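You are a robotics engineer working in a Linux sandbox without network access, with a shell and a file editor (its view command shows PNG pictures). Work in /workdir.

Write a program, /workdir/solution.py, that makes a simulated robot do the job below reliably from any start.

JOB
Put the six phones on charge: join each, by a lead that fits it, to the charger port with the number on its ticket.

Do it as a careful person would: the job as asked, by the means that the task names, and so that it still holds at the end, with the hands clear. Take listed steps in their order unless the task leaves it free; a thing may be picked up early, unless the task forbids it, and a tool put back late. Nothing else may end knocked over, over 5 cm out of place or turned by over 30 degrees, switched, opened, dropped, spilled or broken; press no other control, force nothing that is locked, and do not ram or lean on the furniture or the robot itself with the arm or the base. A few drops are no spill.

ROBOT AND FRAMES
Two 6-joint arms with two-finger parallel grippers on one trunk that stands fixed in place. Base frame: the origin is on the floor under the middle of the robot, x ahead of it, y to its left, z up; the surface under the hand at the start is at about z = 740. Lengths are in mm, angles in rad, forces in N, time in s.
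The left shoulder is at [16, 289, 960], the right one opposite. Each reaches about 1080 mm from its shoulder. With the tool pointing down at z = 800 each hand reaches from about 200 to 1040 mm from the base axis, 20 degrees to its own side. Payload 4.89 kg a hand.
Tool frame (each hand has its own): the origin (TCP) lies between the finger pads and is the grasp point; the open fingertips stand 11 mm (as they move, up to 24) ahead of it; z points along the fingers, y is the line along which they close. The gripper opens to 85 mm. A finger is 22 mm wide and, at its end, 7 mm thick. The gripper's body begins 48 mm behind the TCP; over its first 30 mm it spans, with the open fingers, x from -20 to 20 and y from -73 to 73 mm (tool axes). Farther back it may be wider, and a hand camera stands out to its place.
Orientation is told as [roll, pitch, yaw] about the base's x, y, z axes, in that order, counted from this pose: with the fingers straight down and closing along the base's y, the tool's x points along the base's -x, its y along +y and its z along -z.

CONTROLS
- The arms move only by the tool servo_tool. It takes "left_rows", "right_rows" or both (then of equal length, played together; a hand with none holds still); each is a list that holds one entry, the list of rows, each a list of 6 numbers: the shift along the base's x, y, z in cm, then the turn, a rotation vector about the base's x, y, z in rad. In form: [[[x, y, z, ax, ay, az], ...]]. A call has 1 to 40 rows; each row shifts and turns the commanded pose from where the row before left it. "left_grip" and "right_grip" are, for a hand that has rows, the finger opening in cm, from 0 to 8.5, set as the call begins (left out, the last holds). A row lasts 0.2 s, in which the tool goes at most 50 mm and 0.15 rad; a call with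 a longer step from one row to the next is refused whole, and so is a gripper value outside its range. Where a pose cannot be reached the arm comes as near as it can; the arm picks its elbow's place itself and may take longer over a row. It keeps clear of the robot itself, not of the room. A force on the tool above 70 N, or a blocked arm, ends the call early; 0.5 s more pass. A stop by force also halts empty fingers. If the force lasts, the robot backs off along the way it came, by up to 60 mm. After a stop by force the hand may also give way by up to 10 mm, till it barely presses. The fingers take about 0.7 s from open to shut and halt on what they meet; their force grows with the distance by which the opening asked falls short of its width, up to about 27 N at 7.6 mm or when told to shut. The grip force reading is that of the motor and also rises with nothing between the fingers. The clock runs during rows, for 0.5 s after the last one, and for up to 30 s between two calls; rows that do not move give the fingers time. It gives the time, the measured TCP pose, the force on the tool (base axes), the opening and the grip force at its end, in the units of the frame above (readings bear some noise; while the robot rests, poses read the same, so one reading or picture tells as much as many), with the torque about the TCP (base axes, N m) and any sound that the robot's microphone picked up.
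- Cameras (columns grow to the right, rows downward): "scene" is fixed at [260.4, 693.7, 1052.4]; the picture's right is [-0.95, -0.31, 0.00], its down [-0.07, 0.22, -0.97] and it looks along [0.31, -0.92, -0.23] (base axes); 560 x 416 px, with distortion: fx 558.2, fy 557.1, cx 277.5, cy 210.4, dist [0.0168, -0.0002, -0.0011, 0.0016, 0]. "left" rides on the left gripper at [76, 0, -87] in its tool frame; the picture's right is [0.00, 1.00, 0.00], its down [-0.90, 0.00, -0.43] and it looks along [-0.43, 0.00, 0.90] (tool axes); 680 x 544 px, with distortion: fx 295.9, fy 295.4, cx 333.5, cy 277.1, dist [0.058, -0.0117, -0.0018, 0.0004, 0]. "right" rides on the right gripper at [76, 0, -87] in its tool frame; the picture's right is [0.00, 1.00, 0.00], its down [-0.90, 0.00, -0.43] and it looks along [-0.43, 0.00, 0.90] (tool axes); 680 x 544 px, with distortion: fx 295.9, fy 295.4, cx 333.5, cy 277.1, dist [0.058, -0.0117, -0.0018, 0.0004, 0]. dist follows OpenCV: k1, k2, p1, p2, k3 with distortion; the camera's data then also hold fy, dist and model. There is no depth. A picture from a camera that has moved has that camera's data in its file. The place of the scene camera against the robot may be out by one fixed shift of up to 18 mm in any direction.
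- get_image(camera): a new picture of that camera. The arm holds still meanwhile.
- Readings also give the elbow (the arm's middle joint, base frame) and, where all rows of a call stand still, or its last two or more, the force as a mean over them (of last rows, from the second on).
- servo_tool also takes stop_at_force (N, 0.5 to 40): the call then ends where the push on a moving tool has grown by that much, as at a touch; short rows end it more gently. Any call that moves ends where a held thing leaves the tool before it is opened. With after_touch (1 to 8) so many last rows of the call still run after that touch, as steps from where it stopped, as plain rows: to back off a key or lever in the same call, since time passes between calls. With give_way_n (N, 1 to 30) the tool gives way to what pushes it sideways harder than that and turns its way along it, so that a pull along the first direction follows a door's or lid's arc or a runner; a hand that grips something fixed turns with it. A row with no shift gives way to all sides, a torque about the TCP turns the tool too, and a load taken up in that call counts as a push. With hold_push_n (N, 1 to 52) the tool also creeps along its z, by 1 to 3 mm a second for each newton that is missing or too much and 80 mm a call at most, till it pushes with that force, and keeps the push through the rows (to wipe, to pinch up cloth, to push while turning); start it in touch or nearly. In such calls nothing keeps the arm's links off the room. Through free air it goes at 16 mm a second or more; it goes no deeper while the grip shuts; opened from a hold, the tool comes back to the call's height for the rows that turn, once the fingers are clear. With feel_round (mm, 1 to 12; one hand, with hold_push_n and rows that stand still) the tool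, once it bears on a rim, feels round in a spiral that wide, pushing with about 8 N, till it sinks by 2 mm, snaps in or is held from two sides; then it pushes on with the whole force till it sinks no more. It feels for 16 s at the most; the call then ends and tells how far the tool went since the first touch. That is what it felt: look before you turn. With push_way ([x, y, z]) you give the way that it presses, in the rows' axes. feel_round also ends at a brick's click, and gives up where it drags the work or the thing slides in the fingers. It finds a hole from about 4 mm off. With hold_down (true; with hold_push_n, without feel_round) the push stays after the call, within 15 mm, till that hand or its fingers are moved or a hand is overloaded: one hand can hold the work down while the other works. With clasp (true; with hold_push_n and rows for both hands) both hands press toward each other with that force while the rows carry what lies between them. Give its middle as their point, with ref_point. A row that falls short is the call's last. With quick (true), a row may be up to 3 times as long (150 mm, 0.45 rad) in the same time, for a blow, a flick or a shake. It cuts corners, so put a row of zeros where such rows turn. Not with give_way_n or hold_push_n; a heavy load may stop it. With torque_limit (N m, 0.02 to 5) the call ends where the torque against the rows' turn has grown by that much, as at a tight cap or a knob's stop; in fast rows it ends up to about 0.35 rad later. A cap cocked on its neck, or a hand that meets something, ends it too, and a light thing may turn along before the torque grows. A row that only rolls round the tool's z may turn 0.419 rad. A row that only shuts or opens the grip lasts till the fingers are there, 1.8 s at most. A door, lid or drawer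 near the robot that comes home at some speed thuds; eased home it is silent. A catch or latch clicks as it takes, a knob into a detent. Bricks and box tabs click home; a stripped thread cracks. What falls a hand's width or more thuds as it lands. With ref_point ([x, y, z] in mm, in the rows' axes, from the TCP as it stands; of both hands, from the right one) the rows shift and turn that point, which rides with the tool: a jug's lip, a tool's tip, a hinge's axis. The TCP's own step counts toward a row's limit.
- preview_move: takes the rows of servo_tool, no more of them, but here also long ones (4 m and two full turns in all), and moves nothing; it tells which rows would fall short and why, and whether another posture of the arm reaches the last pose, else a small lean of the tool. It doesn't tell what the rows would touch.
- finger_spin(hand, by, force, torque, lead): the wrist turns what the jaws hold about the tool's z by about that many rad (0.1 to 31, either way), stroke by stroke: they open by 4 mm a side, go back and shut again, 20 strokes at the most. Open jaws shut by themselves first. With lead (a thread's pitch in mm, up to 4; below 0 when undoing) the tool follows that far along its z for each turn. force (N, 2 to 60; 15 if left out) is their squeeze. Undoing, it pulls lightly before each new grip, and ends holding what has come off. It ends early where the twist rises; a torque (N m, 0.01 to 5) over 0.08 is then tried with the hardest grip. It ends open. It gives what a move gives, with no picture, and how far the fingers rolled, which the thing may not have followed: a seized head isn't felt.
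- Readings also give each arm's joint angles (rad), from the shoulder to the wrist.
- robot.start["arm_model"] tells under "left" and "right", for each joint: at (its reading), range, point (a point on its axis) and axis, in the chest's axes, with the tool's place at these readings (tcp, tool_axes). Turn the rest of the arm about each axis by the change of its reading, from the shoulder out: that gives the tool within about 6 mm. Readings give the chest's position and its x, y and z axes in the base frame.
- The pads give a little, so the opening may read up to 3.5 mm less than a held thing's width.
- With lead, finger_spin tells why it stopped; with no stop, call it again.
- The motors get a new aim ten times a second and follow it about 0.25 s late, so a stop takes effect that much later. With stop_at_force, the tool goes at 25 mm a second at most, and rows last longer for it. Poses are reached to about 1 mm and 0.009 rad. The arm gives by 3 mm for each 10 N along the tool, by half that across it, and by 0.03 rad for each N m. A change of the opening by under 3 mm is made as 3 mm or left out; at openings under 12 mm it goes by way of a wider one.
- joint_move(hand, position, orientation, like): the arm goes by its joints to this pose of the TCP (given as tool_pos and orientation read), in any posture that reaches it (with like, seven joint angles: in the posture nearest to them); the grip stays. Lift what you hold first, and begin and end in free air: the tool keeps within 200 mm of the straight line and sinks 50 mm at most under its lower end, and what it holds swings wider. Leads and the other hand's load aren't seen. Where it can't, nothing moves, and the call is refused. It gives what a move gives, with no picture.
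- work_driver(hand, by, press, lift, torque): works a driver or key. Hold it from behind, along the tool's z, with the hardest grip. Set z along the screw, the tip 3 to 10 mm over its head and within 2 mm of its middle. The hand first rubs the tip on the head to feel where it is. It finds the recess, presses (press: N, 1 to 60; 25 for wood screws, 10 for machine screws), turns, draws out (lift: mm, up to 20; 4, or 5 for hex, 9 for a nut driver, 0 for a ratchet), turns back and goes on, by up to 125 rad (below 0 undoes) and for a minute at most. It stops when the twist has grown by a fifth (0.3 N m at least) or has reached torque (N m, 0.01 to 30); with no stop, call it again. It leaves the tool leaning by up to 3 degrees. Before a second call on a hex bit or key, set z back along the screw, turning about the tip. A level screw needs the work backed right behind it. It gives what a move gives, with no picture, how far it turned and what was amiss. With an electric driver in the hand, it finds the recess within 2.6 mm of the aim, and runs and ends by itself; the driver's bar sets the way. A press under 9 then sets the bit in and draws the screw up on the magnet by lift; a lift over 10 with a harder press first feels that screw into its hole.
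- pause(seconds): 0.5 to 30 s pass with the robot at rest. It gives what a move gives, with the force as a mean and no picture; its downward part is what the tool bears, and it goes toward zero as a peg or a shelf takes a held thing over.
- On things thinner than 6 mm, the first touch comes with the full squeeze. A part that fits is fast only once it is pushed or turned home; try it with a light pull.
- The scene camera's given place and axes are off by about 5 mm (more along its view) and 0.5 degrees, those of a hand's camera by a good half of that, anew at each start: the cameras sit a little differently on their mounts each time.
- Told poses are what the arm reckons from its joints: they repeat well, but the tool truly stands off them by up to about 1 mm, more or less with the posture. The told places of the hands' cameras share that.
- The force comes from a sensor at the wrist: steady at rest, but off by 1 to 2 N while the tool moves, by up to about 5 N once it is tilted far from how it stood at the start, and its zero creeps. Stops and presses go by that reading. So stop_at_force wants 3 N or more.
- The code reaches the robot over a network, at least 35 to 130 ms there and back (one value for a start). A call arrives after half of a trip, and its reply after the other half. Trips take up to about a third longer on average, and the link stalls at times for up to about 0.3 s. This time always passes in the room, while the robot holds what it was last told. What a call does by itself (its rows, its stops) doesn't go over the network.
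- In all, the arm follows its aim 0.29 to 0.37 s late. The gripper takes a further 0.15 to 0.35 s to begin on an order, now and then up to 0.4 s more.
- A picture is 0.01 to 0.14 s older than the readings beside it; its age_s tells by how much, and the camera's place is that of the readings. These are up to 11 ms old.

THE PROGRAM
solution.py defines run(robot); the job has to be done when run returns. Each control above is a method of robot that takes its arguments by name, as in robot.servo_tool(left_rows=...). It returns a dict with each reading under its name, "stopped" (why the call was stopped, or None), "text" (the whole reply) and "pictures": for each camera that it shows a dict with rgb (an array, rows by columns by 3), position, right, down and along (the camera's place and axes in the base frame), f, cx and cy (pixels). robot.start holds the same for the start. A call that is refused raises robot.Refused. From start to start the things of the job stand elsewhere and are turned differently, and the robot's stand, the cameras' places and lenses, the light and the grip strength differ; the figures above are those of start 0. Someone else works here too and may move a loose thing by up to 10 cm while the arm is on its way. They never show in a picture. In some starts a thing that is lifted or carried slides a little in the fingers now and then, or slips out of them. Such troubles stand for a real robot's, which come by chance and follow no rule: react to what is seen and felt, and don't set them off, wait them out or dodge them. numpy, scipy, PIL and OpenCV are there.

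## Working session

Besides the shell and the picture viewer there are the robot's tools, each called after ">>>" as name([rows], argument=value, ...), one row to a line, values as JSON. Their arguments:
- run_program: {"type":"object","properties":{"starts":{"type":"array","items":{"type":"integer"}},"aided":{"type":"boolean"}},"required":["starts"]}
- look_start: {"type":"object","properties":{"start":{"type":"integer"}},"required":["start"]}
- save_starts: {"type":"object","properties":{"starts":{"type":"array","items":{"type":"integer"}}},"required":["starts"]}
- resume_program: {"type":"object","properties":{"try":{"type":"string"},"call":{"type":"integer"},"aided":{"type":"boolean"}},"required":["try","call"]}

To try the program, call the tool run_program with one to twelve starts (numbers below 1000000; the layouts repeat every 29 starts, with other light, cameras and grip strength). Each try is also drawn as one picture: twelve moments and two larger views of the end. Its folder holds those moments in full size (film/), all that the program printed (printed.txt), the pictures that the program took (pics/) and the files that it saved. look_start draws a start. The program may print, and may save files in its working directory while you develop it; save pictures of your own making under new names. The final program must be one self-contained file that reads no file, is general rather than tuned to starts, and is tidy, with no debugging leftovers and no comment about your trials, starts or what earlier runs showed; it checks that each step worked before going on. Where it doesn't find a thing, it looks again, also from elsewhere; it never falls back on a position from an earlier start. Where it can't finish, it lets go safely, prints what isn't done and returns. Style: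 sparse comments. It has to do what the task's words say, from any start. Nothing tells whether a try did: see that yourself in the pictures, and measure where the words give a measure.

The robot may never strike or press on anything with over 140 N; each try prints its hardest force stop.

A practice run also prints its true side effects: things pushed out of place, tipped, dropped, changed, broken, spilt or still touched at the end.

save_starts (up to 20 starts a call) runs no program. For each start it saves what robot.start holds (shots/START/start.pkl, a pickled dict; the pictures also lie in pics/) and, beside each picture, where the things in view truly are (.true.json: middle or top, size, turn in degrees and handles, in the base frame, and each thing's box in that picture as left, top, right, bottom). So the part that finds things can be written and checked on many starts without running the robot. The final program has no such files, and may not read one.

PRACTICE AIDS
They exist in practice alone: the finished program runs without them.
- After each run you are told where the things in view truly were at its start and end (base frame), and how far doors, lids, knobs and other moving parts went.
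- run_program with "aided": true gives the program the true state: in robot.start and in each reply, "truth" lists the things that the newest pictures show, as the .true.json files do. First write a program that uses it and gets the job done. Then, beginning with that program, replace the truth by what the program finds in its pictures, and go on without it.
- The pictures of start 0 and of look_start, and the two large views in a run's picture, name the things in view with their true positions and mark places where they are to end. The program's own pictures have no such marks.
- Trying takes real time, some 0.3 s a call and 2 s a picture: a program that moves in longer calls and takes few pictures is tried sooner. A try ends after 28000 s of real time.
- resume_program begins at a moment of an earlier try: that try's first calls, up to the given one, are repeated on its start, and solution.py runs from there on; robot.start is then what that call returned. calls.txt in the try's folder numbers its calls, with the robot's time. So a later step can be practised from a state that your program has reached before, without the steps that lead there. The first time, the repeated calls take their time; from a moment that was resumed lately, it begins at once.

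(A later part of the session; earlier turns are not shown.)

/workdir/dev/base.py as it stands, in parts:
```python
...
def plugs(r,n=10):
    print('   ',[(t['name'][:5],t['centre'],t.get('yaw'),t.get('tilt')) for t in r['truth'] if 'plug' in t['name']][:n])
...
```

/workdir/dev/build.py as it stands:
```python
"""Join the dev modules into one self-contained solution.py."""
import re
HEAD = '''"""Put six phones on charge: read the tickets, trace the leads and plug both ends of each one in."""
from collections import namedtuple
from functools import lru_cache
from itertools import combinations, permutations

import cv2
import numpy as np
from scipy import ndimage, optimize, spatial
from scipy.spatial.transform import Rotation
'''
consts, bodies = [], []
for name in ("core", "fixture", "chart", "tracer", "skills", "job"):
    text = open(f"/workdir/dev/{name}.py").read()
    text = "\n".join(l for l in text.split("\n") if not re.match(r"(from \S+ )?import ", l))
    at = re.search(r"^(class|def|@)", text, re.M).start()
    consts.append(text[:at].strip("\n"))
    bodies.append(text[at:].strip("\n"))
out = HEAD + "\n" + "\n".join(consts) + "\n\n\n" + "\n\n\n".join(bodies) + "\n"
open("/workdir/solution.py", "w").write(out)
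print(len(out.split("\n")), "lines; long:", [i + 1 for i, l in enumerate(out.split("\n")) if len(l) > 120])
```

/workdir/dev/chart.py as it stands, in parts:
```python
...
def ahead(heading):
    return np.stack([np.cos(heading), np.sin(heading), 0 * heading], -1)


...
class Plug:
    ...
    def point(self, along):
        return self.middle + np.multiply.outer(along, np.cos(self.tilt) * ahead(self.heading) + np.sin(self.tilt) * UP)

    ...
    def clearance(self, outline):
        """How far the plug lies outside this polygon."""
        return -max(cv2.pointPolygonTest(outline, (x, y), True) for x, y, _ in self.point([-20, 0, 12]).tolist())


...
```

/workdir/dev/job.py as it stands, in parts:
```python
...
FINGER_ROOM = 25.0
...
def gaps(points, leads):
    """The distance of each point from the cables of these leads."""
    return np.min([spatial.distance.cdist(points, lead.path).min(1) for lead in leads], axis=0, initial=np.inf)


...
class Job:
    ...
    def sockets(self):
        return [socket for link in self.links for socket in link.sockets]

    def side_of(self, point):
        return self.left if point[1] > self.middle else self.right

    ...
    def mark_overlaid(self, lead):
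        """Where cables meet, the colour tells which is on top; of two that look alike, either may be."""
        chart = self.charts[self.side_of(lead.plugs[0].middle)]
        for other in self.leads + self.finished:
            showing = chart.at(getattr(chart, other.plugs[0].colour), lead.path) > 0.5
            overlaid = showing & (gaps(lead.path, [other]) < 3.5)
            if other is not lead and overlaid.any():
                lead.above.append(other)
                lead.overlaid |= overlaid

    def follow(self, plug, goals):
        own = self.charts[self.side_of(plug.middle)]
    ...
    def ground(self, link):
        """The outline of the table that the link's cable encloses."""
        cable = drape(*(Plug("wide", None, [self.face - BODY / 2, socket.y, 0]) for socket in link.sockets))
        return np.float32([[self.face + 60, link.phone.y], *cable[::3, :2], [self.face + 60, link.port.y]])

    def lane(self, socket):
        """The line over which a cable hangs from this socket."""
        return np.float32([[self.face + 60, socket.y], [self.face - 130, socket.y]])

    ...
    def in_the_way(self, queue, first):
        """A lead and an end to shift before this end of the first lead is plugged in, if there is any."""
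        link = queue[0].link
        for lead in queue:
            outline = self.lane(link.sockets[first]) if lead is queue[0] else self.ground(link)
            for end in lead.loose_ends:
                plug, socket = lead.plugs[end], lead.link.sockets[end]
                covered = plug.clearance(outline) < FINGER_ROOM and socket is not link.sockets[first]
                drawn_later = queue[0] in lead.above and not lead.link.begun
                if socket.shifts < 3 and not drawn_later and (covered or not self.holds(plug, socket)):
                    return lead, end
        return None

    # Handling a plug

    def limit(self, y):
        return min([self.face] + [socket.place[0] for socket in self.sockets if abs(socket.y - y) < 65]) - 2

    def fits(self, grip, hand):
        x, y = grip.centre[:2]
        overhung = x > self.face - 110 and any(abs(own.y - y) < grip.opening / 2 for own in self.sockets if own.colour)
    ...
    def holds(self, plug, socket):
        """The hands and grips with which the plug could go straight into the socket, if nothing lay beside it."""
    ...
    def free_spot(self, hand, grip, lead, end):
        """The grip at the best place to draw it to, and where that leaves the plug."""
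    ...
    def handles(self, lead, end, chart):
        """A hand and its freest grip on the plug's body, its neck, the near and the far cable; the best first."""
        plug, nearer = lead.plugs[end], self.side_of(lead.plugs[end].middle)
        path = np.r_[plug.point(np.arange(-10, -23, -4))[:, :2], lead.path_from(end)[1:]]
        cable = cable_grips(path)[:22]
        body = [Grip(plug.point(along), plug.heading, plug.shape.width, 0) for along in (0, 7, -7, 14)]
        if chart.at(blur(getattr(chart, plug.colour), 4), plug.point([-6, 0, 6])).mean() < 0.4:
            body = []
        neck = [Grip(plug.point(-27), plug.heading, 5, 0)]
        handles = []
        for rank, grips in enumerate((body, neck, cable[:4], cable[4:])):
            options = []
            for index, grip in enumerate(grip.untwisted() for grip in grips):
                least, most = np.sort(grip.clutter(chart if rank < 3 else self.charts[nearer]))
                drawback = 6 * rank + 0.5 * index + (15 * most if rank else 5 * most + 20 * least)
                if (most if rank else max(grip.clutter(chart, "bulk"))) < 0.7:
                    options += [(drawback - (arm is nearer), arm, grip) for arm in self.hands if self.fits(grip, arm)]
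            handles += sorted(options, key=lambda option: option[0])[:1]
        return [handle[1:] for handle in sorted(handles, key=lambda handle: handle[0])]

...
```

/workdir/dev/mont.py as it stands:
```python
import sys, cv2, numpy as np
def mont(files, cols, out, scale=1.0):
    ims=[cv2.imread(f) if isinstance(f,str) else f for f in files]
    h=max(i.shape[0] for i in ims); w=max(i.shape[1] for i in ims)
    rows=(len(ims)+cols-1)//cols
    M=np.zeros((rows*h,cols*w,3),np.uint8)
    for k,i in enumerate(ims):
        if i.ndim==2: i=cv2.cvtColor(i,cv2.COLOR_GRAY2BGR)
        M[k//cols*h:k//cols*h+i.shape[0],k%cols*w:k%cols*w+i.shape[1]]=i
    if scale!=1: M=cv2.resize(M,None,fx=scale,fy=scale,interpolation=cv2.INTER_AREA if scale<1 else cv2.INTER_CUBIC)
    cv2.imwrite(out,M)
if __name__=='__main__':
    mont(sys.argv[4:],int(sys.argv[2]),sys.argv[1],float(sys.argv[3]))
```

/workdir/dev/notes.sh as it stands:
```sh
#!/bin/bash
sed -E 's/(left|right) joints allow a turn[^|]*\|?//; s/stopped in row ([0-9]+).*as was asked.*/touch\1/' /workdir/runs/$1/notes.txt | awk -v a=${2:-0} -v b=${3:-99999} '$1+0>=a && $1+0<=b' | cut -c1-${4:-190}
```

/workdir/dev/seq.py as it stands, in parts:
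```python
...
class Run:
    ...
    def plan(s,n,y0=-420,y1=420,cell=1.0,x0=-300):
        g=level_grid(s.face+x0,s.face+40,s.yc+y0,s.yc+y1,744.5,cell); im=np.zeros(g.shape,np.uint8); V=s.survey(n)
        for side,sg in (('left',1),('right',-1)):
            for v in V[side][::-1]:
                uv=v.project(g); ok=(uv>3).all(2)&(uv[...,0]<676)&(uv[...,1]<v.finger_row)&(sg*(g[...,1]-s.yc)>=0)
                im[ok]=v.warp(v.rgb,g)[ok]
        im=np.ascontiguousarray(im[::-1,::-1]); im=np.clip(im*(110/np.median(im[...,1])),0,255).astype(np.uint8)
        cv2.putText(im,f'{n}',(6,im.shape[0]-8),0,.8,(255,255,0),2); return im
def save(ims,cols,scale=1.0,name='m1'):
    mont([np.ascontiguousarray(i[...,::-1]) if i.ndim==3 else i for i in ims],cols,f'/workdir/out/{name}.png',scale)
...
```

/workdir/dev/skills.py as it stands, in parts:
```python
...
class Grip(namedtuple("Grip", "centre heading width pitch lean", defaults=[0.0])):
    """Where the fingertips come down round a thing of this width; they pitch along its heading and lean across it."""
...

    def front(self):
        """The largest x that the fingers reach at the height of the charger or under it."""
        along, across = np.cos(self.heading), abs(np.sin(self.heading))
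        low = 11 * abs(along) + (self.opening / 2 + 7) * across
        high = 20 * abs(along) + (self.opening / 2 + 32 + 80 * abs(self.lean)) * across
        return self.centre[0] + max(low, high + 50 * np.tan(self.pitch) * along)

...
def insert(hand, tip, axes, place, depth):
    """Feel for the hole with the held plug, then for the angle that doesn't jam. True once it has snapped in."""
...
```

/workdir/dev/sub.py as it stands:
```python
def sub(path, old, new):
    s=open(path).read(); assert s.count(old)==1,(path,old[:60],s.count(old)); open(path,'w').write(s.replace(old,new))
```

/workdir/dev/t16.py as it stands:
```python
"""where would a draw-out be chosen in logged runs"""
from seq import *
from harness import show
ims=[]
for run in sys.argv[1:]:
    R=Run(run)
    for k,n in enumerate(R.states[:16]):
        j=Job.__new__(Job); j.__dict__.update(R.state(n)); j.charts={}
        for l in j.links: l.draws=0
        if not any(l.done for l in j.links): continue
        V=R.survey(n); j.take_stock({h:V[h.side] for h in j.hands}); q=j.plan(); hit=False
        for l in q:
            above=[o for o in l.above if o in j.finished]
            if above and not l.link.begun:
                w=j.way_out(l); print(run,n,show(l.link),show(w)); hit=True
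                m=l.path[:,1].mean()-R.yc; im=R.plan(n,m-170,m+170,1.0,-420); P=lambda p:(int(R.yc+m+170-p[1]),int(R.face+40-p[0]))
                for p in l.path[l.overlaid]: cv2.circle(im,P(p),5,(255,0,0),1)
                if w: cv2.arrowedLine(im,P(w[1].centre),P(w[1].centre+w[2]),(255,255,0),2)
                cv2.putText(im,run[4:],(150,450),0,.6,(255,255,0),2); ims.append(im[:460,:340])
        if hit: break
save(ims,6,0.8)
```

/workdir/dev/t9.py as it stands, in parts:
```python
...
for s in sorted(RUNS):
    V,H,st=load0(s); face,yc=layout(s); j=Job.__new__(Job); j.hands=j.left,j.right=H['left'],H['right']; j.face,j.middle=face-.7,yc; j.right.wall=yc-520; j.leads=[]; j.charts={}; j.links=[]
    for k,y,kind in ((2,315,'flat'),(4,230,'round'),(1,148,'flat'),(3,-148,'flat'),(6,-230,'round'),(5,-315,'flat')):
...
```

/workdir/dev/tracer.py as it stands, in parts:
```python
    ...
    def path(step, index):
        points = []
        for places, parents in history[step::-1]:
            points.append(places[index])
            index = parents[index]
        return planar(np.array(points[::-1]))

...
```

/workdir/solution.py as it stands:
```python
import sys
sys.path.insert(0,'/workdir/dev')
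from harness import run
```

>>> run_program(starts=[373,402,361,357,354,359,374,376,365,352,358,348], aided=true)

```text
start 373: the program ran to its end; ended at 975 s after 567 calls; force stops 0; side effects: none; picture: runs/035_start373/film.png
truly, at the start (base frame, mm): white charging lead middle [748.0, 171.0, 742.0]; wide plug middle [850.0, 185.0, 744.0], turned -67.0 degrees; small flat plug middle [829.0, 233.0, 744.0], turned -67.0 degrees; black charging lead middle [708.0, 66.0, 743.0]; wide plug middle [809.0, 47.0, 745.0], turned -87.0 degrees; round pin plug middle [809.0, 97.0, 744.0], turned -85.0 degrees; white charging lead middle [750.0, 12.0, 743.0]; wide plug middle [827.0, -57.0, 744.0], turned -116.0 degrees; small flat plug middle [849.0, -9.0, 744.0], turned -117.0 degrees; white charging lead middle [706.0, -170.0, 742.0]; wide plug middle [798.0, -126.0, 744.0], turned -80.0 degrees; small flat plug middle [807.0, -178.0, 744.0], turned -80.0 degrees; black charging lead middle [736.0, -263.0, 742.0]; wide plug middle [834.0, -232.0, 744.0], turned -87.0 degrees; round pin plug middle [838.0, -284.0, 744.0], turned -87.0 degrees; white charging lead middle [626.0, -415.0, 742.0]
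truly, at the end (base frame, mm): white charging lead middle [795.0, 111.0, 762.0]; wide plug middle [865.0, -24.0, 772.0], turned -92.0 degrees; small flat plug middle [864.0, 245.0, 772.0], turned -90.0 degrees; black charging lead middle [788.0, 43.0, 762.0]; wide plug middle [865.0, -84.0, 772.0], turned -92.0 degrees; round pin plug middle [868.0, 160.0, 772.0], turned -90.0 degrees; white charging lead middle [767.0, 38.0, 754.0]; wide plug middle [865.0, 5.0, 772.0], turned -90.0 degrees; small flat plug middle [864.0, 78.0, 772.0], turned -90.0 degrees; white charging lead middle [773.0, -137.0, 754.0]; wide plug middle [865.0, -55.0, 772.0], turned -90.0 degrees; small flat plug middle [864.0, -217.0, 772.0], turned -90.0 degrees; black charging lead middle [771.0, -224.0, 755.0]; wide plug middle [865.0, -145.0, 772.0], turned -88.0 degrees; round pin plug middle [868.0, -300.0, 772.0], turned -90.0 degrees; white charging lead middle [796.0, -251.0, 765.0]
calls 567 real 1557 cpu 93

start 402: the program ran to its end; ended at 935 s after 565 calls; force stops 0; side effects: none; picture: runs/035_start402/film.png
truly, at the start (base frame, mm): white charging lead middle [748.0, 171.0, 742.0]; wide plug middle [850.0, 186.0, 744.0], turned -67.0 degrees; small flat plug middle [829.0, 233.0, 744.0], turned -67.0 degrees; black charging lead middle [708.0, 66.0, 743.0]; wide plug middle [809.0, 47.0, 745.0], turned -87.0 degrees; round pin plug middle [808.0, 97.0, 744.0], turned -85.0 degrees; white charging lead middle [750.0, 12.0, 743.0]; wide plug middle [827.0, -56.0, 744.0], turned -116.0 degrees; small flat plug middle [849.0, -9.0, 744.0], turned -117.0 degrees; white charging lead middle [706.0, -170.0, 742.0]; wide plug middle [798.0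, -126.0, 744.0], turned -80.0 degrees; small flat plug middle [807.0, -178.0, 744.0], turned -80.0 degrees; black charging lead middle [736.0, -263.0, 742.0]; wide plug middle [834.0, -232.0, 744.0], turned -87.0 degrees; round pin plug middle [839.0, -284.0, 744.0], turned -87.0 degrees; white charging lead middle [627.0, -414.0, 742.0]
truly, at the end (base frame, mm): white charging lead middle [795.0, 111.0, 762.0]; wide plug middle [865.0, -24.0, 772.0], turned -92.0 degrees; small flat plug middle [864.0, 245.0, 772.0], turned -90.0 degrees; black charging lead middle [787.0, 43.0, 761.0]; wide plug middle [865.0, -84.0, 772.0], turned -92.0 degrees; round pin plug middle [868.0, 161.0, 772.0], turned -90.0 degrees; white charging lead middle [767.0, 39.0, 754.0]; wide plug middle [865.0, 5.0, 771.0], turned -90.0 degrees; small flat plug middle [864.0, 78.0, 772.0], turned -90.0 degrees; white charging lead middle [773.0, -137.0, 755.0]; wide plug middle [865.0, -55.0, 771.0], turned -90.0 degrees; small flat plug middle [864.0, -217.0, 772.0], turned -90.0 degrees; black charging lead middle [771.0, -223.0, 755.0]; wide plug middle [865.0, -145.0, 772.0], turned -88.0 degrees; round pin plug middle [868.0, -300.0, 772.0], turned -90.0 degrees; white charging lead middle [796.0, -252.0, 764.0]
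calls 565 real 1558 cpu 100

start 361: the program ran to its end; ended at 1035 s after 641 calls; force stops 0; side effects: none; picture: runs/035_start361/film.png
truly, at the start (base frame, mm): white charging lead middle [646.0, 264.0, 742.0]; wide plug middle [726.0, 199.0, 744.0], turned -115.0 degrees; small flat plug middle [746.0, 246.0, 744.0], turned -115.0 degrees; black charging lead middle [649.0, 102.0, 742.0]; wide plug middle [749.0, 76.0, 744.0], turned -90.0 degrees; round pin plug middle [751.0, 128.0, 744.0], turned -90.0 degrees; white charging lead middle [594.0, -63.0, 743.0]; wide plug middle [697.0, -58.0, 744.0], turned -73.0 degrees; small flat plug middle [681.0, -9.0, 744.0], turned -73.0 degrees; white charging lead middle [563.0, -131.0, 743.0]; wide plug middle [663.0, -110.0, 745.0], turned -93.0 degrees; small flat plug middle [660.0, -162.0, 744.0], turned -93.0 degrees; black charging lead middle [601.0, -318.0, 742.0]; wide plug middle [681.0, -255.0, 744.0], turned -66.0 degrees; round pin plug middle [705.0, -301.0, 744.0], turned -66.0 degrees; white charging lead middle [560.0, -415.0, 742.0]
truly, at the end (base frame, mm): white charging lead middle [694.0, 61.0, 766.0]; wide plug middle [765.0, -74.0, 772.0], turned -93.0 degrees; small flat plug middle [764.0, 195.0, 772.0], turned -90.0 degrees; black charging lead middle [685.0, -12.0, 762.0]; wide plug middle [765.0, -134.0, 772.0], turned -93.0 degrees; round pin plug middle [768.0, 110.0, 772.0], turned -90.0 degrees; white charging lead middle [667.0, -8.0, 755.0]; wide plug middle [765.0, -45.0, 771.0], turned -90.0 degrees; small flat plug middle [764.0, 28.0, 772.0], turned -90.0 degrees; white charging lead middle [672.0, -184.0, 755.0]; wide plug middle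 [765.0, -105.0, 772.0], turned -90.0 degrees; small flat plug middle [764.0, -268.0, 772.0], turned -90.0 degrees; black charging lead middle [672.0, -274.0, 755.0]; wide plug middle [765.0, -195.0, 772.0], turned -88.0 degrees; round pin plug middle [768.0, -350.0, 772.0], turned -90.0 degrees; white charging lead middle [696.0, -300.0, 765.0]
calls 641 real 1692 cpu 100

start 357: the program ran to its end; ended at 845 s after 499 calls; force stops 0; side effects: none; picture: runs/035_start357/film.png
truly, at the start (base frame, mm): white charging lead middle [431.0, 287.0, 742.0]; wide plug middle [501.0, 212.0, 744.0], turned -122.0 degrees; small flat plug middle [528.0, 256.0, 744.0], turned -122.0 degrees; black charging lead middle [547.0, 164.0, 742.0]; wide plug middle [633.0, 133.0, 744.0], turned -113.0 degrees; round pin plug middle [656.0, 179.0, 744.0], turned -113.0 degrees; white charging lead middle [486.0, -48.0, 742.0]; wide plug middle [589.0, -45.0, 744.0], turned -74.0 degrees; small flat plug middle [574.0, 4.0, 744.0], turned -74.0 degrees; white charging lead middle [475.0, -158.0, 743.0]; wide plug middle [574.0, -115.0, 744.0], turned -79.0 degrees; small flat plug middle [566.0, -152.0, 745.0], turned -69.0 degrees; black charging lead middle [471.0, -187.0, 743.0]; wide plug middle [573.0, -221.0, 744.0], turned -120.0 degrees; round pin plug middle [539.0, -260.0, 744.0], turned -121.0 degrees; white charging lead middle [485.0, -394.0, 742.0]
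truly, at the end (base frame, mm): white charging lead middle [594.0, 113.0, 765.0]; wide plug middle [665.0, -24.0, 772.0], turned -92.0 degrees; small flat plug middle [664.0, 245.0, 772.0], turned -90.0 degrees; black charging lead middle [587.0, 35.0, 761.0]; wide plug middle [665.0, -84.0, 771.0], turned -93.0 degrees; round pin plug middle [668.0, 160.0, 772.0], turned -90.0 degrees; white charging lead middle [567.0, 44.0, 754.0]; wide plug middle [665.0, 5.0, 771.0], turned -90.0 degrees; small flat plug middle [664.0, 78.0, 772.0], turned -90.0 degrees; white charging lead middle [573.0, -132.0, 755.0]; wide plug middle [665.0, -55.0, 771.0], turned -90.0 degrees; small flat plug middle [664.0, -218.0, 772.0], turned -90.0 degrees; black charging lead middle [571.0, -224.0, 754.0]; wide plug middle [665.0, -145.0, 771.0], turned -88.0 degrees; round pin plug middle [668.0, -300.0, 772.0], turned -90.0 degrees; white charging lead middle [596.0, -250.0, 764.0]
calls 499 real 1454 cpu 76

start 354: the program ran to its end; ended at 1015 s after 596 calls; force stops 0; side effects: none; picture: runs/035_start354/film.png
truly, at the start (base frame, mm): white charging lead middle [725.0, 306.0, 742.0]; wide plug middle [809.0, 245.0, 744.0], turned -111.0 degrees; small flat plug middle [827.0, 294.0, 744.0], turned -111.0 degrees; black charging lead middle [717.0, 61.0, 743.0]; wide plug middle [820.0, 66.0, 744.0], turned -74.0 degrees; round pin plug middle [807.0, 116.0, 744.0], turned -73.0 degrees; white charging lead middle [698.0, -5.0, 743.0]; wide plug middle [799.0, -23.0, 744.0], turned -87.0 degrees; small flat plug middle [794.0, 29.0, 745.0], turned -86.0 degrees; white charging lead middle [693.0, -110.0, 742.0]; wide plug middle [785.0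, -64.0, 744.0], turned -78.0 degrees; small flat plug middle [794.0, -115.0, 744.0], turned -78.0 degrees; black charging lead middle [658.0, -299.0, 742.0]; wide plug middle [740.0, -237.0, 744.0], turned -68.0 degrees; round pin plug middle [762.0, -285.0, 744.0], turned -68.0 degrees; white charging lead middle [621.0, -396.0, 742.0]
truly, at the end (base frame, mm): white charging lead middle [772.0, 106.0, 773.0]; wide plug middle [815.0, -24.0, 772.0], turned -94.0 degrees; small flat plug middle [814.0, 245.0, 772.0], turned -89.0 degrees; black charging lead middle [738.0, 38.0, 758.0]; wide plug middle [815.0, -85.0, 771.0], turned -90.0 degrees; round pin plug middle [818.0, 160.0, 772.0], turned -90.0 degrees; white charging lead middle [717.0, 39.0, 755.0]; wide plug middle [815.0, 5.0, 772.0], turned -90.0 degrees; small flat plug middle [814.0, 78.0, 771.0], turned -90.0 degrees; white charging lead middle [722.0, -136.0, 755.0]; wide plug middle [815.0, -55.0, 772.0], turned -90.0 degrees; small flat plug middle [814.0, -218.0, 772.0], turned -90.0 degrees; black charging lead middle [722.0, -223.0, 754.0]; wide plug middle [815.0, -145.0, 771.0], turned -90.0 degrees; round pin plug middle [818.0, -300.0, 772.0], turned -90.0 degrees; white charging lead middle [746.0, -251.0, 765.0]
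calls 596 real 1629 cpu 106

start 359: the program ran to its end; ended at 1022 s after 566 calls; force stops 0; side effects: none; picture: runs/035_start359/film.png
truly, at the start (base frame, mm): white charging lead middle [612.0, 200.0, 742.0]; wide plug middle [692.0, 136.0, 744.0], turned -114.0 degrees; small flat plug middle [712.0, 184.0, 744.0], turned -114.0 degrees; black charging lead middle [594.0, 61.0, 742.0]; wide plug middle [690.0, 24.0, 744.0], turned -97.0 degrees; round pin plug middle [699.0, 75.0, 744.0], turned -97.0 degrees; white charging lead middle [517.0, -41.0, 742.0]; wide plug middle [610.0, -84.0, 744.0], turned -100.0 degrees; small flat plug middle [618.0, -33.0, 744.0], turned -100.0 degrees; white charging lead middle [574.0, -132.0, 744.0]; wide plug middle [677.0, -101.0, 744.0], turned -87.0 degrees; small flat plug middle [668.0, -157.0, 744.0], turned -86.0 degrees; black charging lead middle [598.0, -204.0, 744.0]; wide plug middle [696.0, -188.0, 745.0], turned -95.0 degrees; round pin plug middle [699.0, -240.0, 744.0], turned -97.0 degrees; white charging lead middle [539.0, -396.0, 742.0]
truly, at the end (base frame, mm): white charging lead middle [645.0, 60.0, 764.0]; wide plug middle [715.0, -75.0, 772.0], turned -92.0 degrees; small flat plug middle [714.0, 195.0, 772.0], turned -90.0 degrees; black charging lead middle [637.0, -9.0, 763.0]; wide plug middle [715.0, -135.0, 772.0], turned -91.0 degrees; round pin plug middle [718.0, 110.0, 772.0], turned -90.0 degrees; white charging lead middle [617.0, -9.0, 755.0]; wide plug middle [715.0, -45.0, 772.0], turned -90.0 degrees; small flat plug middle [714.0, 28.0, 772.0], turned -90.0 degrees; white charging lead middle [622.0, -183.0, 755.0]; wide plug middle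 [715.0, -105.0, 771.0], turned -90.0 degrees; small flat plug middle [714.0, -268.0, 772.0], turned -90.0 degrees; black charging lead middle [622.0, -270.0, 755.0]; wide plug middle [715.0, -195.0, 772.0], turned -89.0 degrees; round pin plug middle [718.0, -350.0, 772.0], turned -90.0 degrees; white charging lead middle [646.0, -300.0, 765.0]
calls 566 real 1581 cpu 99

start 374: the program ran to its end; ended at 915 s after 544 calls; force stops 0; side effects: none; picture: runs/035_start374/film.png
truly, at the start (base frame, mm): white charging lead middle [529.0, 234.0, 742.0]; wide plug middle [629.0, 214.0, 744.0], turned -87.0 degrees; small flat plug middle [626.0, 265.0, 744.0], turned -87.0 degrees; black charging lead middle [628.0, 203.0, 743.0]; wide plug middle [691.0, 124.0, 744.0], turned -130.0 degrees; round pin plug middle [727.0, 163.0, 744.0], turned -130.0 degrees; white charging lead middle [658.0, 74.0, 742.0]; wide plug middle [728.0, -1.0, 744.0], turned -122.0 degrees; small flat plug middle [755.0, 43.0, 744.0], turned -122.0 degrees; white charging lead middle [611.0, -173.0, 743.0]; wide plug middle [696.0, -112.0, 744.0], turned -68.0 degrees; small flat plug middle [710.0, -161.0, 745.0], turned -67.0 degrees; black charging lead middle [676.0, -219.0, 744.0]; wide plug middle [769.0, -223.0, 744.0], turned -110.0 degrees; round pin plug middle [773.0, -275.0, 744.0], turned -112.0 degrees; white charging lead middle [626.0, -344.0, 742.0]
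truly, at the end (base frame, mm): white charging lead middle [694.0, 111.0, 766.0]; wide plug middle [765.0, -25.0, 771.0], turned -92.0 degrees; small flat plug middle [764.0, 245.0, 772.0], turned -90.0 degrees; black charging lead middle [685.0, 38.0, 762.0]; wide plug middle [765.0, -84.0, 772.0], turned -93.0 degrees; round pin plug middle [768.0, 160.0, 772.0], turned -90.0 degrees; white charging lead middle [667.0, 39.0, 755.0]; wide plug middle [765.0, 5.0, 772.0], turned -90.0 degrees; small flat plug middle [764.0, 78.0, 772.0], turned -90.0 degrees; white charging lead middle [672.0, -137.0, 754.0]; wide plug middle [765.0, -55.0, 771.0], turned -90.0 degrees; small flat plug middle [764.0, -218.0, 772.0], turned -90.0 degrees; black charging lead middle [671.0, -226.0, 755.0]; wide plug middle [765.0, -145.0, 772.0], turned -88.0 degrees; round pin plug middle [768.0, -300.0, 772.0], turned -90.0 degrees; white charging lead middle [696.0, -250.0, 764.0]
calls 544 real 1529 cpu 86

start 376: the program ran to its end; ended at 828 s after 499 calls; force stops 0; side effects: none; picture: runs/035_start376/film.png
truly, at the start (base frame, mm): white charging lead middle [570.0, 167.0, 742.0]; wide plug middle [671.0, 189.0, 744.0], turned -63.0 degrees; small flat plug middle [646.0, 235.0, 744.0], turned -63.0 degrees; black charging lead middle [576.0, 26.0, 742.0]; wide plug middle [679.0, 55.0, 744.0], turned -61.0 degrees; round pin plug middle [646.0, 99.0, 744.0], turned -64.0 degrees; white charging lead middle [571.0, 9.0, 746.0]; wide plug middle [662.0, -37.0, 745.0], turned -100.0 degrees; small flat plug middle [673.0, 14.0, 745.0], turned -103.0 degrees; white charging lead middle [651.0, -109.0, 742.0]; wide plug middle [737.0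, -52.0, 744.0], turned -71.0 degrees; small flat plug middle [752.0, -102.0, 744.0], turned -71.0 degrees; black charging lead middle [585.0, -212.0, 742.0]; wide plug middle [685.0, -189.0, 744.0], turned -92.0 degrees; round pin plug middle [685.0, -241.0, 744.0], turned -92.0 degrees; white charging lead middle [562.0, -350.0, 742.0]
truly, at the end (base frame, mm): white charging lead middle [694.0, 112.0, 765.0]; wide plug middle [765.0, -24.0, 772.0], turned -94.0 degrees; small flat plug middle [764.0, 245.0, 772.0], turned -90.0 degrees; black charging lead middle [687.0, 43.0, 762.0]; wide plug middle [765.0, -84.0, 771.0], turned -92.0 degrees; round pin plug middle [768.0, 160.0, 772.0], turned -90.0 degrees; white charging lead middle [667.0, 42.0, 755.0]; wide plug middle [765.0, 5.0, 771.0], turned -90.0 degrees; small flat plug middle [764.0, 78.0, 772.0], turned -90.0 degrees; white charging lead middle [672.0, -135.0, 755.0]; wide plug middle [765.0, -55.0, 771.0], turned -90.0 degrees; small flat plug middle [764.0, -217.0, 772.0], turned -90.0 degrees; black charging lead middle [671.0, -222.0, 755.0]; wide plug middle [765.0, -145.0, 771.0], turned -88.0 degrees; round pin plug middle [768.0, -300.0, 772.0], turned -90.0 degrees; white charging lead middle [696.0, -250.0, 765.0]
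calls 499 real 1352 cpu 77

start 365: the program ran to its end; ended at 996 s after 590 calls; force stops 0; side effects: none; picture: runs/035_start365/film.png
truly, at the start (base frame, mm): white charging lead middle [557.0, 178.0, 742.0]; wide plug middle [640.0, 117.0, 744.0], turned -111.0 degrees; small flat plug middle [658.0, 166.0, 744.0], turned -111.0 degrees; black charging lead middle [554.0, 18.0, 742.0]; wide plug middle [657.0, 18.0, 744.0], turned -76.0 degrees; round pin plug middle [647.0, 69.0, 744.0], turned -76.0 degrees; white charging lead middle [596.0, -89.0, 743.0]; wide plug middle [699.0, -82.0, 745.0], turned -71.0 degrees; small flat plug middle [680.0, -32.0, 744.0], turned -71.0 degrees; white charging lead middle [623.0, -163.0, 744.0]; wide plug middle [721.0, -135.0, 744.0], turned -89.0 degrees; small flat plug middle [722.0, -187.0, 744.0], turned -89.0 degrees; black charging lead middle [600.0, -258.0, 742.0]; wide plug middle [702.0, -250.0, 744.0], turned -101.0 degrees; round pin plug middle [695.0, -302.0, 744.0], turned -101.0 degrees; white charging lead middle [609.0, -428.0, 742.0]
truly, at the end (base frame, mm): white charging lead middle [695.0, 61.0, 765.0]; wide plug middle [765.0, -75.0, 771.0], turned -90.0 degrees; small flat plug middle [764.0, 195.0, 772.0], turned -90.0 degrees; black charging lead middle [687.0, -10.0, 762.0]; wide plug middle [765.0, -135.0, 771.0], turned -90.0 degrees; round pin plug middle [768.0, 110.0, 772.0], turned -90.0 degrees; white charging lead middle [667.0, -11.0, 755.0]; wide plug middle [765.0, -45.0, 771.0], turned -90.0 degrees; small flat plug middle [764.0, 29.0, 772.0], turned -90.0 degrees; white charging lead middle [672.0, -184.0, 755.0]; wide plug middle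 [765.0, -105.0, 771.0], turned -90.0 degrees; small flat plug middle [764.0, -268.0, 772.0], turned -90.0 degrees; black charging lead middle [672.0, -273.0, 755.0]; wide plug middle [765.0, -195.0, 771.0], turned -89.0 degrees; round pin plug middle [768.0, -350.0, 772.0], turned -90.0 degrees; white charging lead middle [696.0, -299.0, 764.0]
calls 590 real 1611 cpu 104

start 352: the program ran to its end; ended at 900 s after 523 calls; force stops 0; side effects: none; picture: runs/035_start352/film.png
truly, at the start (base frame, mm): white charging lead middle [565.0, 253.0, 742.0]; wide plug middle [660.0, 214.0, 744.0], turned -98.0 degrees; small flat plug middle [666.0, 265.0, 744.0], turned -98.0 degrees; black charging lead middle [540.0, 79.0, 742.0]; wide plug middle [643.0, 74.0, 744.0], turned -78.0 degrees; round pin plug middle [634.0, 126.0, 744.0], turned -78.0 degrees; white charging lead middle [613.0, 26.0, 744.0]; wide plug middle [701.0, -2.0, 744.0], turned -110.0 degrees; small flat plug middle [718.0, 47.0, 744.0], turned -110.0 degrees; white charging lead middle [631.0, -44.0, 742.0]; wide plug middle [732.0, -56.0, 744.0], turned -111.0 degrees; small flat plug middle [712.0, -104.0, 744.0], turned -111.0 degrees; black charging lead middle [553.0, -161.0, 742.0]; wide plug middle [654.0, -143.0, 744.0], turned -94.0 degrees; round pin plug middle [652.0, -195.0, 744.0], turned -94.0 degrees; white charging lead middle [646.0, -415.0, 742.0]
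truly, at the end (base frame, mm): white charging lead middle [694.0, 111.0, 765.0]; wide plug middle [765.0, -24.0, 772.0], turned -92.0 degrees; small flat plug middle [764.0, 245.0, 772.0], turned -90.0 degrees; black charging lead middle [686.0, 39.0, 762.0]; wide plug middle [765.0, -85.0, 771.0], turned -90.0 degrees; round pin plug middle [768.0, 160.0, 772.0], turned -90.0 degrees; white charging lead middle [672.0, 16.0, 756.0]; wide plug middle [765.0, 5.0, 771.0], turned -90.0 degrees; small flat plug middle [764.0, 78.0, 772.0], turned -90.0 degrees; white charging lead middle [673.0, -131.0, 755.0]; wide plug middle [765.0, -55.0, 771.0], turned -90.0 degrees; small flat plug middle [764.0, -218.0, 772.0], turned -90.0 degrees; black charging lead middle [672.0, -221.0, 755.0]; wide plug middle [765.0, -145.0, 772.0], turned -87.0 degrees; round pin plug middle [768.0, -300.0, 772.0], turned -90.0 degrees; white charging lead middle [696.0, -250.0, 765.0]
calls 523 real 1421 cpu 83

start 358: the program ran to its end; ended at 1133 s after 726 calls; force stops 0; side effects: none; picture: runs/035_start358/film.png
truly, at the start (base frame, mm): white charging lead middle [475.0, 251.0, 742.0]; wide plug middle [571.0, 214.0, 744.0], turned -97.0 degrees; small flat plug middle [576.0, 265.0, 744.0], turned -97.0 degrees; black charging lead middle [540.0, 64.0, 742.0]; wide plug middle [643.0, 62.0, 744.0], turned -76.0 degrees; round pin plug middle [634.0, 113.0, 744.0], turned -76.0 degrees; white charging lead middle [540.0, -43.0, 747.0]; wide plug middle [643.0, -38.0, 745.0], turned -70.0 degrees; small flat plug middle [625.0, 11.0, 744.0], turned -70.0 degrees; white charging lead middle [470.0, -56.0, 742.0]; wide plug middle [571.0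, -70.0, 744.0], turned -113.0 degrees; small flat plug middle [550.0, -118.0, 744.0], turned -112.0 degrees; black charging lead middle [556.0, -152.0, 742.0]; wide plug middle [646.0, -100.0, 744.0], turned -111.0 degrees; round pin plug middle [630.0, -149.0, 744.0], turned -111.0 degrees; white charging lead middle [444.0, -373.0, 742.0]
truly, at the end (base frame, mm): white charging lead middle [594.0, 111.0, 767.0]; wide plug middle [665.0, -24.0, 771.0], turned -92.0 degrees; small flat plug middle [664.0, 245.0, 772.0], turned -90.0 degrees; black charging lead middle [588.0, 47.0, 765.0]; wide plug middle [665.0, -84.0, 772.0], turned -93.0 degrees; round pin plug middle [668.0, 160.0, 772.0], turned -90.0 degrees; white charging lead middle [565.0, 51.0, 758.0]; wide plug middle [665.0, 5.0, 771.0], turned -90.0 degrees; small flat plug middle [664.0, 77.0, 772.0], turned -90.0 degrees; white charging lead middle [572.0, -135.0, 754.0]; wide plug middle [665.0, -55.0, 771.0], turned -90.0 degrees; small flat plug middle [664.0, -217.0, 772.0], turned -90.0 degrees; black charging lead middle [579.0, -245.0, 757.0]; wide plug middle [665.0, -145.0, 772.0], turned -88.0 degrees; round pin plug middle [668.0, -300.0, 772.0], turned -91.0 degrees; white charging lead middle [595.0, -253.0, 763.0]
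calls 726 real 2080 cpu 134

start 348: the program ran to its end; ended at 862 s after 498 calls; force stops 0; side effects: none; picture: runs/035_start348/film.png
truly, at the start (base frame, mm): white charging lead middle [518.0, 189.0, 742.0]; wide plug middle [620.0, 177.0, 744.0], turned -82.0 degrees; small flat plug middle [612.0, 228.0, 744.0], turned -82.0 degrees; black charging lead middle [567.0, 97.0, 742.0]; wide plug middle [666.0, 69.0, 744.0], turned -92.0 degrees; round pin plug middle [670.0, 121.0, 744.0], turned -92.0 degrees; white charging lead middle [507.0, -86.0, 742.0]; wide plug middle [605.0, -63.0, 744.0], turned -62.0 degrees; small flat plug middle [582.0, -14.0, 744.0], turned -60.0 degrees; white charging lead middle [482.0, -106.0, 744.0]; wide plug middle [590.0, -120.0, 745.0], turned -107.0 degrees; small flat plug middle [556.0, -161.0, 744.0], turned -106.0 degrees; black charging lead middle [530.0, -173.0, 744.0]; wide plug middle [628.0, -191.0, 744.0], turned -112.0 degrees; round pin plug middle [611.0, -240.0, 744.0], turned -112.0 degrees; white charging lead middle [541.0, -376.0, 742.0]
truly, at the end (base frame, mm): white charging lead middle [594.0, 62.0, 766.0]; wide plug middle [665.0, -74.0, 772.0], turned -93.0 degrees; small flat plug middle [664.0, 195.0, 772.0], turned -90.0 degrees; black charging lead middle [586.0, -12.0, 762.0]; wide plug middle [665.0, -134.0, 772.0], turned -92.0 degrees; round pin plug middle [668.0, 110.0, 772.0], turned -90.0 degrees; white charging lead middle [567.0, -6.0, 755.0]; wide plug middle [665.0, -45.0, 771.0], turned -90.0 degrees; small flat plug middle [664.0, 28.0, 772.0], turned -90.0 degrees; white charging lead middle [573.0, -185.0, 755.0]; wide plug middle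 [665.0, -105.0, 772.0], turned -90.0 degrees; small flat plug middle [664.0, -268.0, 772.0], turned -90.0 degrees; black charging lead middle [573.0, -268.0, 754.0]; wide plug middle [665.0, -195.0, 772.0], turned -90.0 degrees; round pin plug middle [668.0, -350.0, 772.0], turned -90.0 degrees; white charging lead middle [596.0, -300.0, 765.0]
calls 498 real 1418 cpu 80
```

```bash
cd /workdir/dev; python build.py; cp /workdir/solution.py solution_035.py; python sumry.py 035 | cut -c1-300
```

```text
1320 lines; long: []
348 1a 1w s5w 6w 6a 3w 3a 4a 4w 5a 5w s2w 2a 2a 2w | calls 
352 s4w s5a 1w 1a D3@142c 6w 6a 3w 3a 4a 4w 2a 2w s5w 5a 5w | calls 
354 s2ac s5a 1a s4w !take:something@128 s4wc s4wc 1w 6a 6w 3w 3a 4w 4a s2wc 2a 2w s5w 5a 5w | calls 5
357 1a 1w 6a 6w D3@148c 3w 3a s4w 4a 4w s5a 5a 5w 2a 2w | calls 
358 s4w s4w s4wc 1a 1w 6a 6w 3w 3a 4a 4wc POP@313~ 1w 5a 5w 2a 2w 4w(m0) POP@536~ 1a 4wc~ 4w | calls 7
359 s4w s4w s4wc s2ac 1a 1w D4@192c 6w 6a D3@261c 3w 3a 2a 2w 4a 4w 5a 5w | calls 
361 1a 1w D3@96c 6a 6w 3w s3a 3a 4a 4w 5a 5w s2w 2a 2w POP@409~ 2a !take:something@454 2a~ s2wc 2a 2w | calls 6
365 s4w 1a 1w D3@119c 6a D3@164c 6w 3wc~ 3w s3a(m9) s3a 3a 4a 4w s5w 5a 5w 2a 2w | calls 5
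373 s5a s5a s5ac 1a 1w D4@167c s6w 3a 3w 6a 6w 2a 2w 4a 4w~ 4w 5a 5w | calls 
374 s6ac s6wc 1w 1a 3w 3a 3a D6@218c 6a 6w s4w 4a 4w 5a 5w 2a 2w | calls 
376 1a 1w D4@95c s5w 6w 6a 3w 3a 4a 4w~ 4w 2a 2w 5a 5w | calls 
402 s5a 1a 1w D4@118c s6w 3a 3w 6a 6w 2a 2w 4a 4w~ 4w 5a s5w 5wc~ 5w | calls 5
```

```bash
cd /workdir/dev && cat brief.sh; ./brief.sh 035_start358 280 345 | cut -c1-200; echo; ./brief.sh 035_start358 505 545| cut -c1-200; echo; ./brief.sh 035_start361 385 415 | cut -c1-200; python - <<'EOF'
from seq import *
ims=[]
R=Run('035_start358'); print(R.states); ims+=[R.plan(n,-130,290,1.0,-330) for n in R.states if n in (44,) or 110<n<120 or 265<n<345 or 490<n<570]
R=Run('035_start361'); print(R.states); ims+=[R.plan(n,-60,360,1.0,-330) for n in R.states if 335<n<445]
save(ims,4,0.9)
EOF
```

```text
./notes.sh $1 ${2:-0} ${3:-9999} 200 | cut -c1-150 | grep -v 'link[1-6] .*lead' | grep -v 'touch[0-9]*$' | grep -v spare
282 take left grip([630.5 112.1] 15d w9 p-0.35 l0.0) -> table 740.37 width 9.2
288    . l [657.5 159.7 795.4] F [-20.2   2.4   4.2] w 8.9  heard: snap
289 insert -> True
297 survey 6 plugs cpu 63 order 4:m40 5:m40 2:m40
297 plug_in <-  lead4(<b.round 683.6,165.3 0d s1.00 IN><b.wide 587.1,-20.0 -51d s0.52> m40) 1
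303 close <b.wide 587.2,-19.1 -52d s0.47> TRUE wide  [587.0, -20.0, 745.0] -51d t1
305 centre grip([564.   10.7] -53d w5 p0.00 l0.0) -> grip([564.   10.7] -53d w5 p0.00 l0.0)
311 take left grip([564.   10.7] -53d w5 p0.00 l0.0) -> table 740.6 width 3.2
313    . l [492.5 -37.4 771.4] F [ 0.3 -0.3 -0.5] w 3.2  heard: pop
316 lay grip([492.  -37.3] -10d w5 p0.00 l0.0)
316 shift -> <b.wide 529.2,-43.6 -9d s1.00>
325 measure -> ([wide l[678.9   5.  771. ]])
338 measure -> ()
344 survey 8 plugs cpu 70 order 1:m38 4:m40 5:m40 2:m40
344 plug_in <-  lead1(<w.flat 686.1,71.6 0d s1.00 IN><w.wide 621.8,-1.1 -9d s0.80> m38) 1

510 survey 1 plugs cpu 110 order 4:m0
516 survey 2 plugs cpu 113 order 4:m0
522 survey 1 plugs cpu 116 order 4:m0
522 plug_in <-  lead4(<b.round 683.2,169.2 0d s1.00 IN><b.wide 522.7,16.6 -47d s0.00> m0) 1
528 close <b.wide 523.4,9.6 -57d s0.00> TRUE wide  [527.0, 3.0, 746.0] -60d t6
534 take left grip([519.5  15.4] -57d w16 p0.00 l0.0) -> table 740.1 width 15.9
536    . l [472.6 -16.4 771.8] F [5.4 0.3 0.1] w 15.9  heard: pop
539 lay grip([471.5 -16.6] 0d w16 p0.00 l0.0)
539 shift -> <b.wide 478.5,-16.6 0d s1.00>

386    . l [758.  195.2 795.4] F [-17.    0.    4.2] w 12.3  heard: snap
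387 insert -> True
395 survey 2 plugs cpu 73 order 2:m40
395 plug_in <-  lead2(<w.flat 783.2,210.1 0d s1.00 IN><w.wide 715.7,215.8 47d s0.75> m40) 1
401 close <w.wide 715.9,216.1 47d s0.79> TRUE wide  [715.0, 216.0, 744.0] 48d t0
407 take left grip([725.5 226.3] 47d w16 p0.00 l0.0) -> table 740.2 width 16.0
409    . l [733.7 162.  772. ] F [-0.4  0.5  0.6] w 16.0  heard: pop
412 lay grip([733.5 162.3] 0d w16 p0.00 l0.0)
412 shift -> <w.wide 719.5,162.3 0d s1.00>
[44, 67, 90, 115, 141, 167, 193, 219, 245, 271, 297, 344, 370, 396, 402, 408, 434, 440, 446, 472, 478, 484, 510, 516, 522, 573, 599, 624]
[44, 70, 96, 115, 141, 167, 193, 216, 242, 268, 294, 320, 346, 369, 395, 446, 462, 485, 510, 536]
```

View /workdir/out/m1.png

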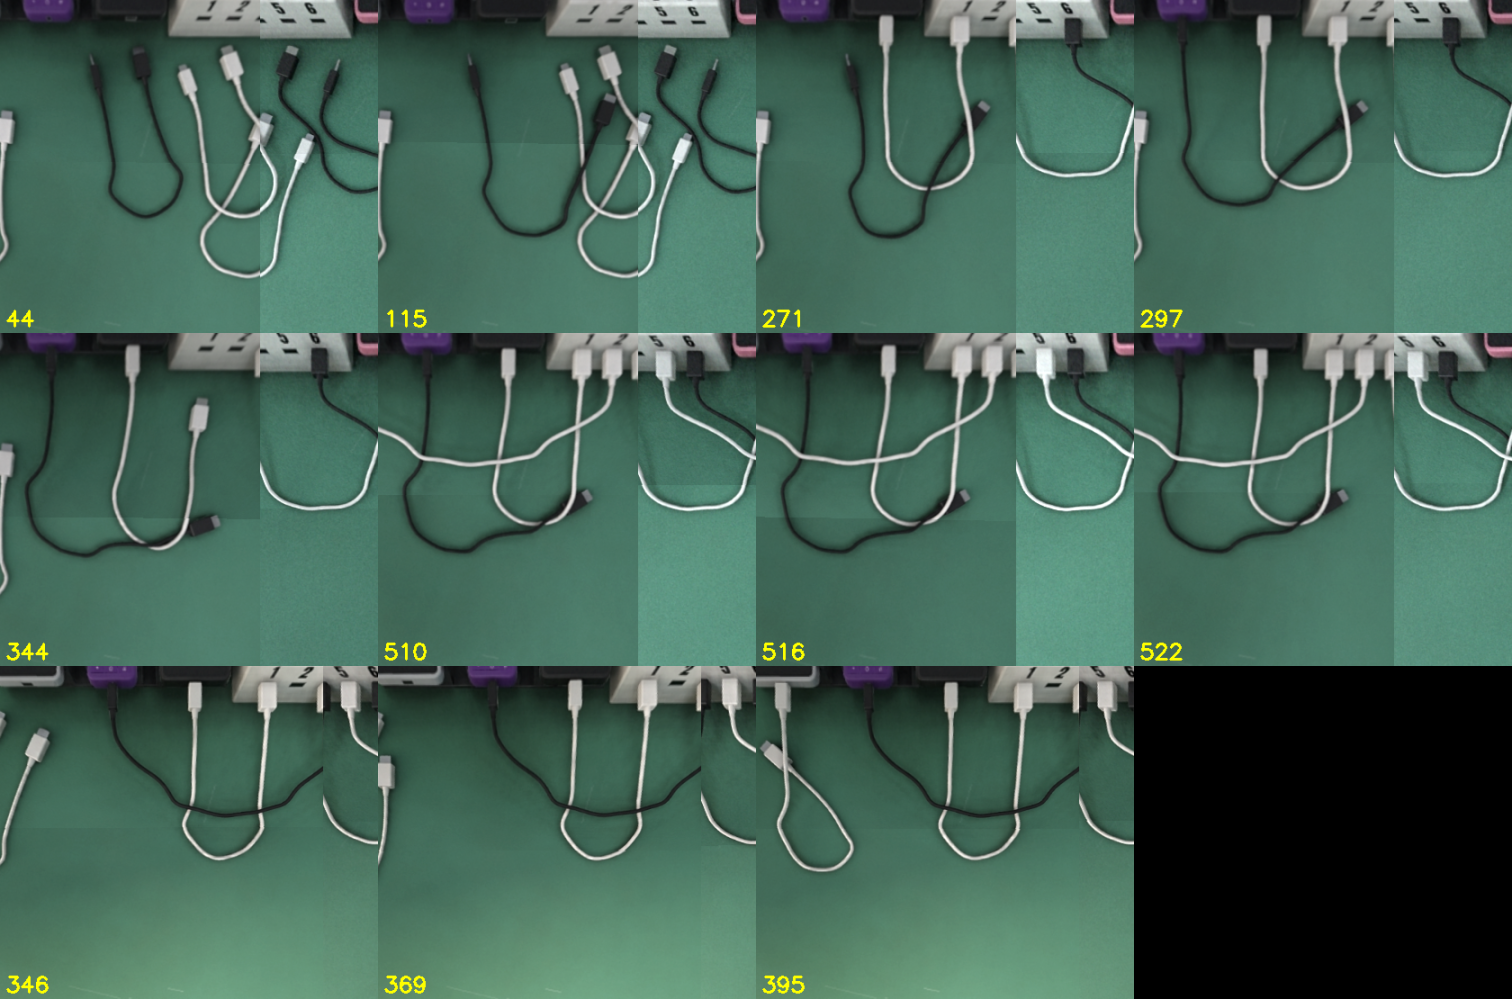

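```bash
cd /workdir/dev && cat > /tmp/ed.py <<'EOF'
import sys; sys.path.insert(0,'/workdir/dev')
from sub import sub
J='job.py'
sub(J,'''        chart = self.charts[self.side_of(lead.plugs[0].middle)]
        for other in self.leads + self.finished:
            showing = chart.at(getattr(chart, other.plugs[0].colour), lead.path) > 0.5
            overlaid = showing & (gaps(lead.path, [other]) < 3.5)
            if other is not lead and overlaid.any():
                lead.above.append(other)
                lead.overlaid |= overlaid
''','''        chart = self.charts[self.side_of(lead.plugs[0].middle)]
        small, wide = (plug.point(np.linspace(-20, 10, 11))[:, :2] for plug in lead.plugs)
        line = np.r_[small, lead.path, wide]
        for other in self.leads + self.finished:
            overlaid = (chart.at(getattr(chart, other.plugs[0].colour), line) > 0.5) & (gaps(line, [other]) < 3.5)
            if other is not lead and overlaid.any():
                lead.above.append(other)
                lead.overlaid[np.clip(np.flatnonzero(overlaid) - len(small), 0, len(lead.path) - 1)] = True
''')
sub(J,'''        link = queue[0].link
        for lead in queue:
            outline = self.lane(link.sockets[first]) if lead is queue[0] else self.ground(link)
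            for end in lead.loose_ends:
                plug, socket = lead.plugs[end], lead.link.sockets[end]
                covered = plug.clearance(outline) < FINGER_ROOM and socket is not link.sockets[first]
                drawn_later = queue[0] in lead.above and not lead.link.begun
                if socket.shifts < 3 and not drawn_later and (covered or not self.holds(plug, socket)):
                    return lead, end
        return None
''','''        link = queue[0].link
        for lead in queue:
            if queue[0] in lead.above and not lead.link.begun:
                continue  # it is drawn out once the lead on top of it is plugged in
            outline = self.lane(link.sockets[first]) if lead is queue[0] else self.ground(link)
            for end in lead.loose_ends:
                plug, socket = lead.plugs[end], lead.link.sockets[end]
                if socket.shifts > 2:
                    continue
                if not self.holds(plug, socket):
                    return lead, end
                if plug.clearance(outline) < FINGER_ROOM and socket is not link.sockets[first]:
                    grip = Grip(plug.middle, plug.heading, plug.shape.width, 0)
                    spot = self.free_spot(self.side_of(plug.middle), grip, lead, end)[1]
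                    if spot and spot.clearance(outline) > 0.6 * FINGER_ROOM:
                        return lead, end
        return None
''')
sub(J,'''        handles = []
        for rank, grips''','''        plugged = self.finished + [other for other in self.leads if len(other.loose_ends) < 2]
        handles = []
        for rank, grips''')
sub(J,'''                drawback = 6 * rank + 0.5 * index + (15 * most if rank else 5 * most + 20 * least)
''','''                snags = np.min(gaps(grip.fingertips(), plugged)) < 13
                drawback = 6 * rank + 0.5 * index + (15 * most if rank else 5 * most + 20 * least + 15 * snags)
''')
sub('skills.py','''    def front(self):
''','''    def fingertips(self):
        return self.centre[:2] + np.outer([1, -1], (self.opening / 2 + 3.5) * ahead(self.heading + np.pi / 2)[:2])

    def front(self):
''')
EOF
python /tmp/ed.py; python t16.py 035_start358 035_start354 035_start361 | cut -c1-150; sed -i 's/j.leads=\[\]; j.charts/j.leads=[]; j.finished=[]; j.charts/' t9.py; python t9.py
```

```text
035_start358 167 link4 (left grip([453.9  73.2] 88d w5 p0.00 l0.0) [-120.3    0. ])
035_start361 96 link3 (left grip([537.9 -82.8] -94d w5 p0.00 l0.0) [-167.2    0. ])Traceback (most recent call last):
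  File "/workdir/dev/t9.py", line 16, in <module>
    q=j.plan()
  File "/workdir/dev/job.py", line 320, in plan
    leads = self.allot()
  File "/workdir/dev/job.py", line 305, in allot
    for row, column in zip(*optimize.linear_sum_assignment(costs)):
                            ~~~~~~~~~~~~~~~~~~~~~~~~~~~~~~^^^^^^^
ValueError: expected a matrix (2-D array), got a 1 array
```

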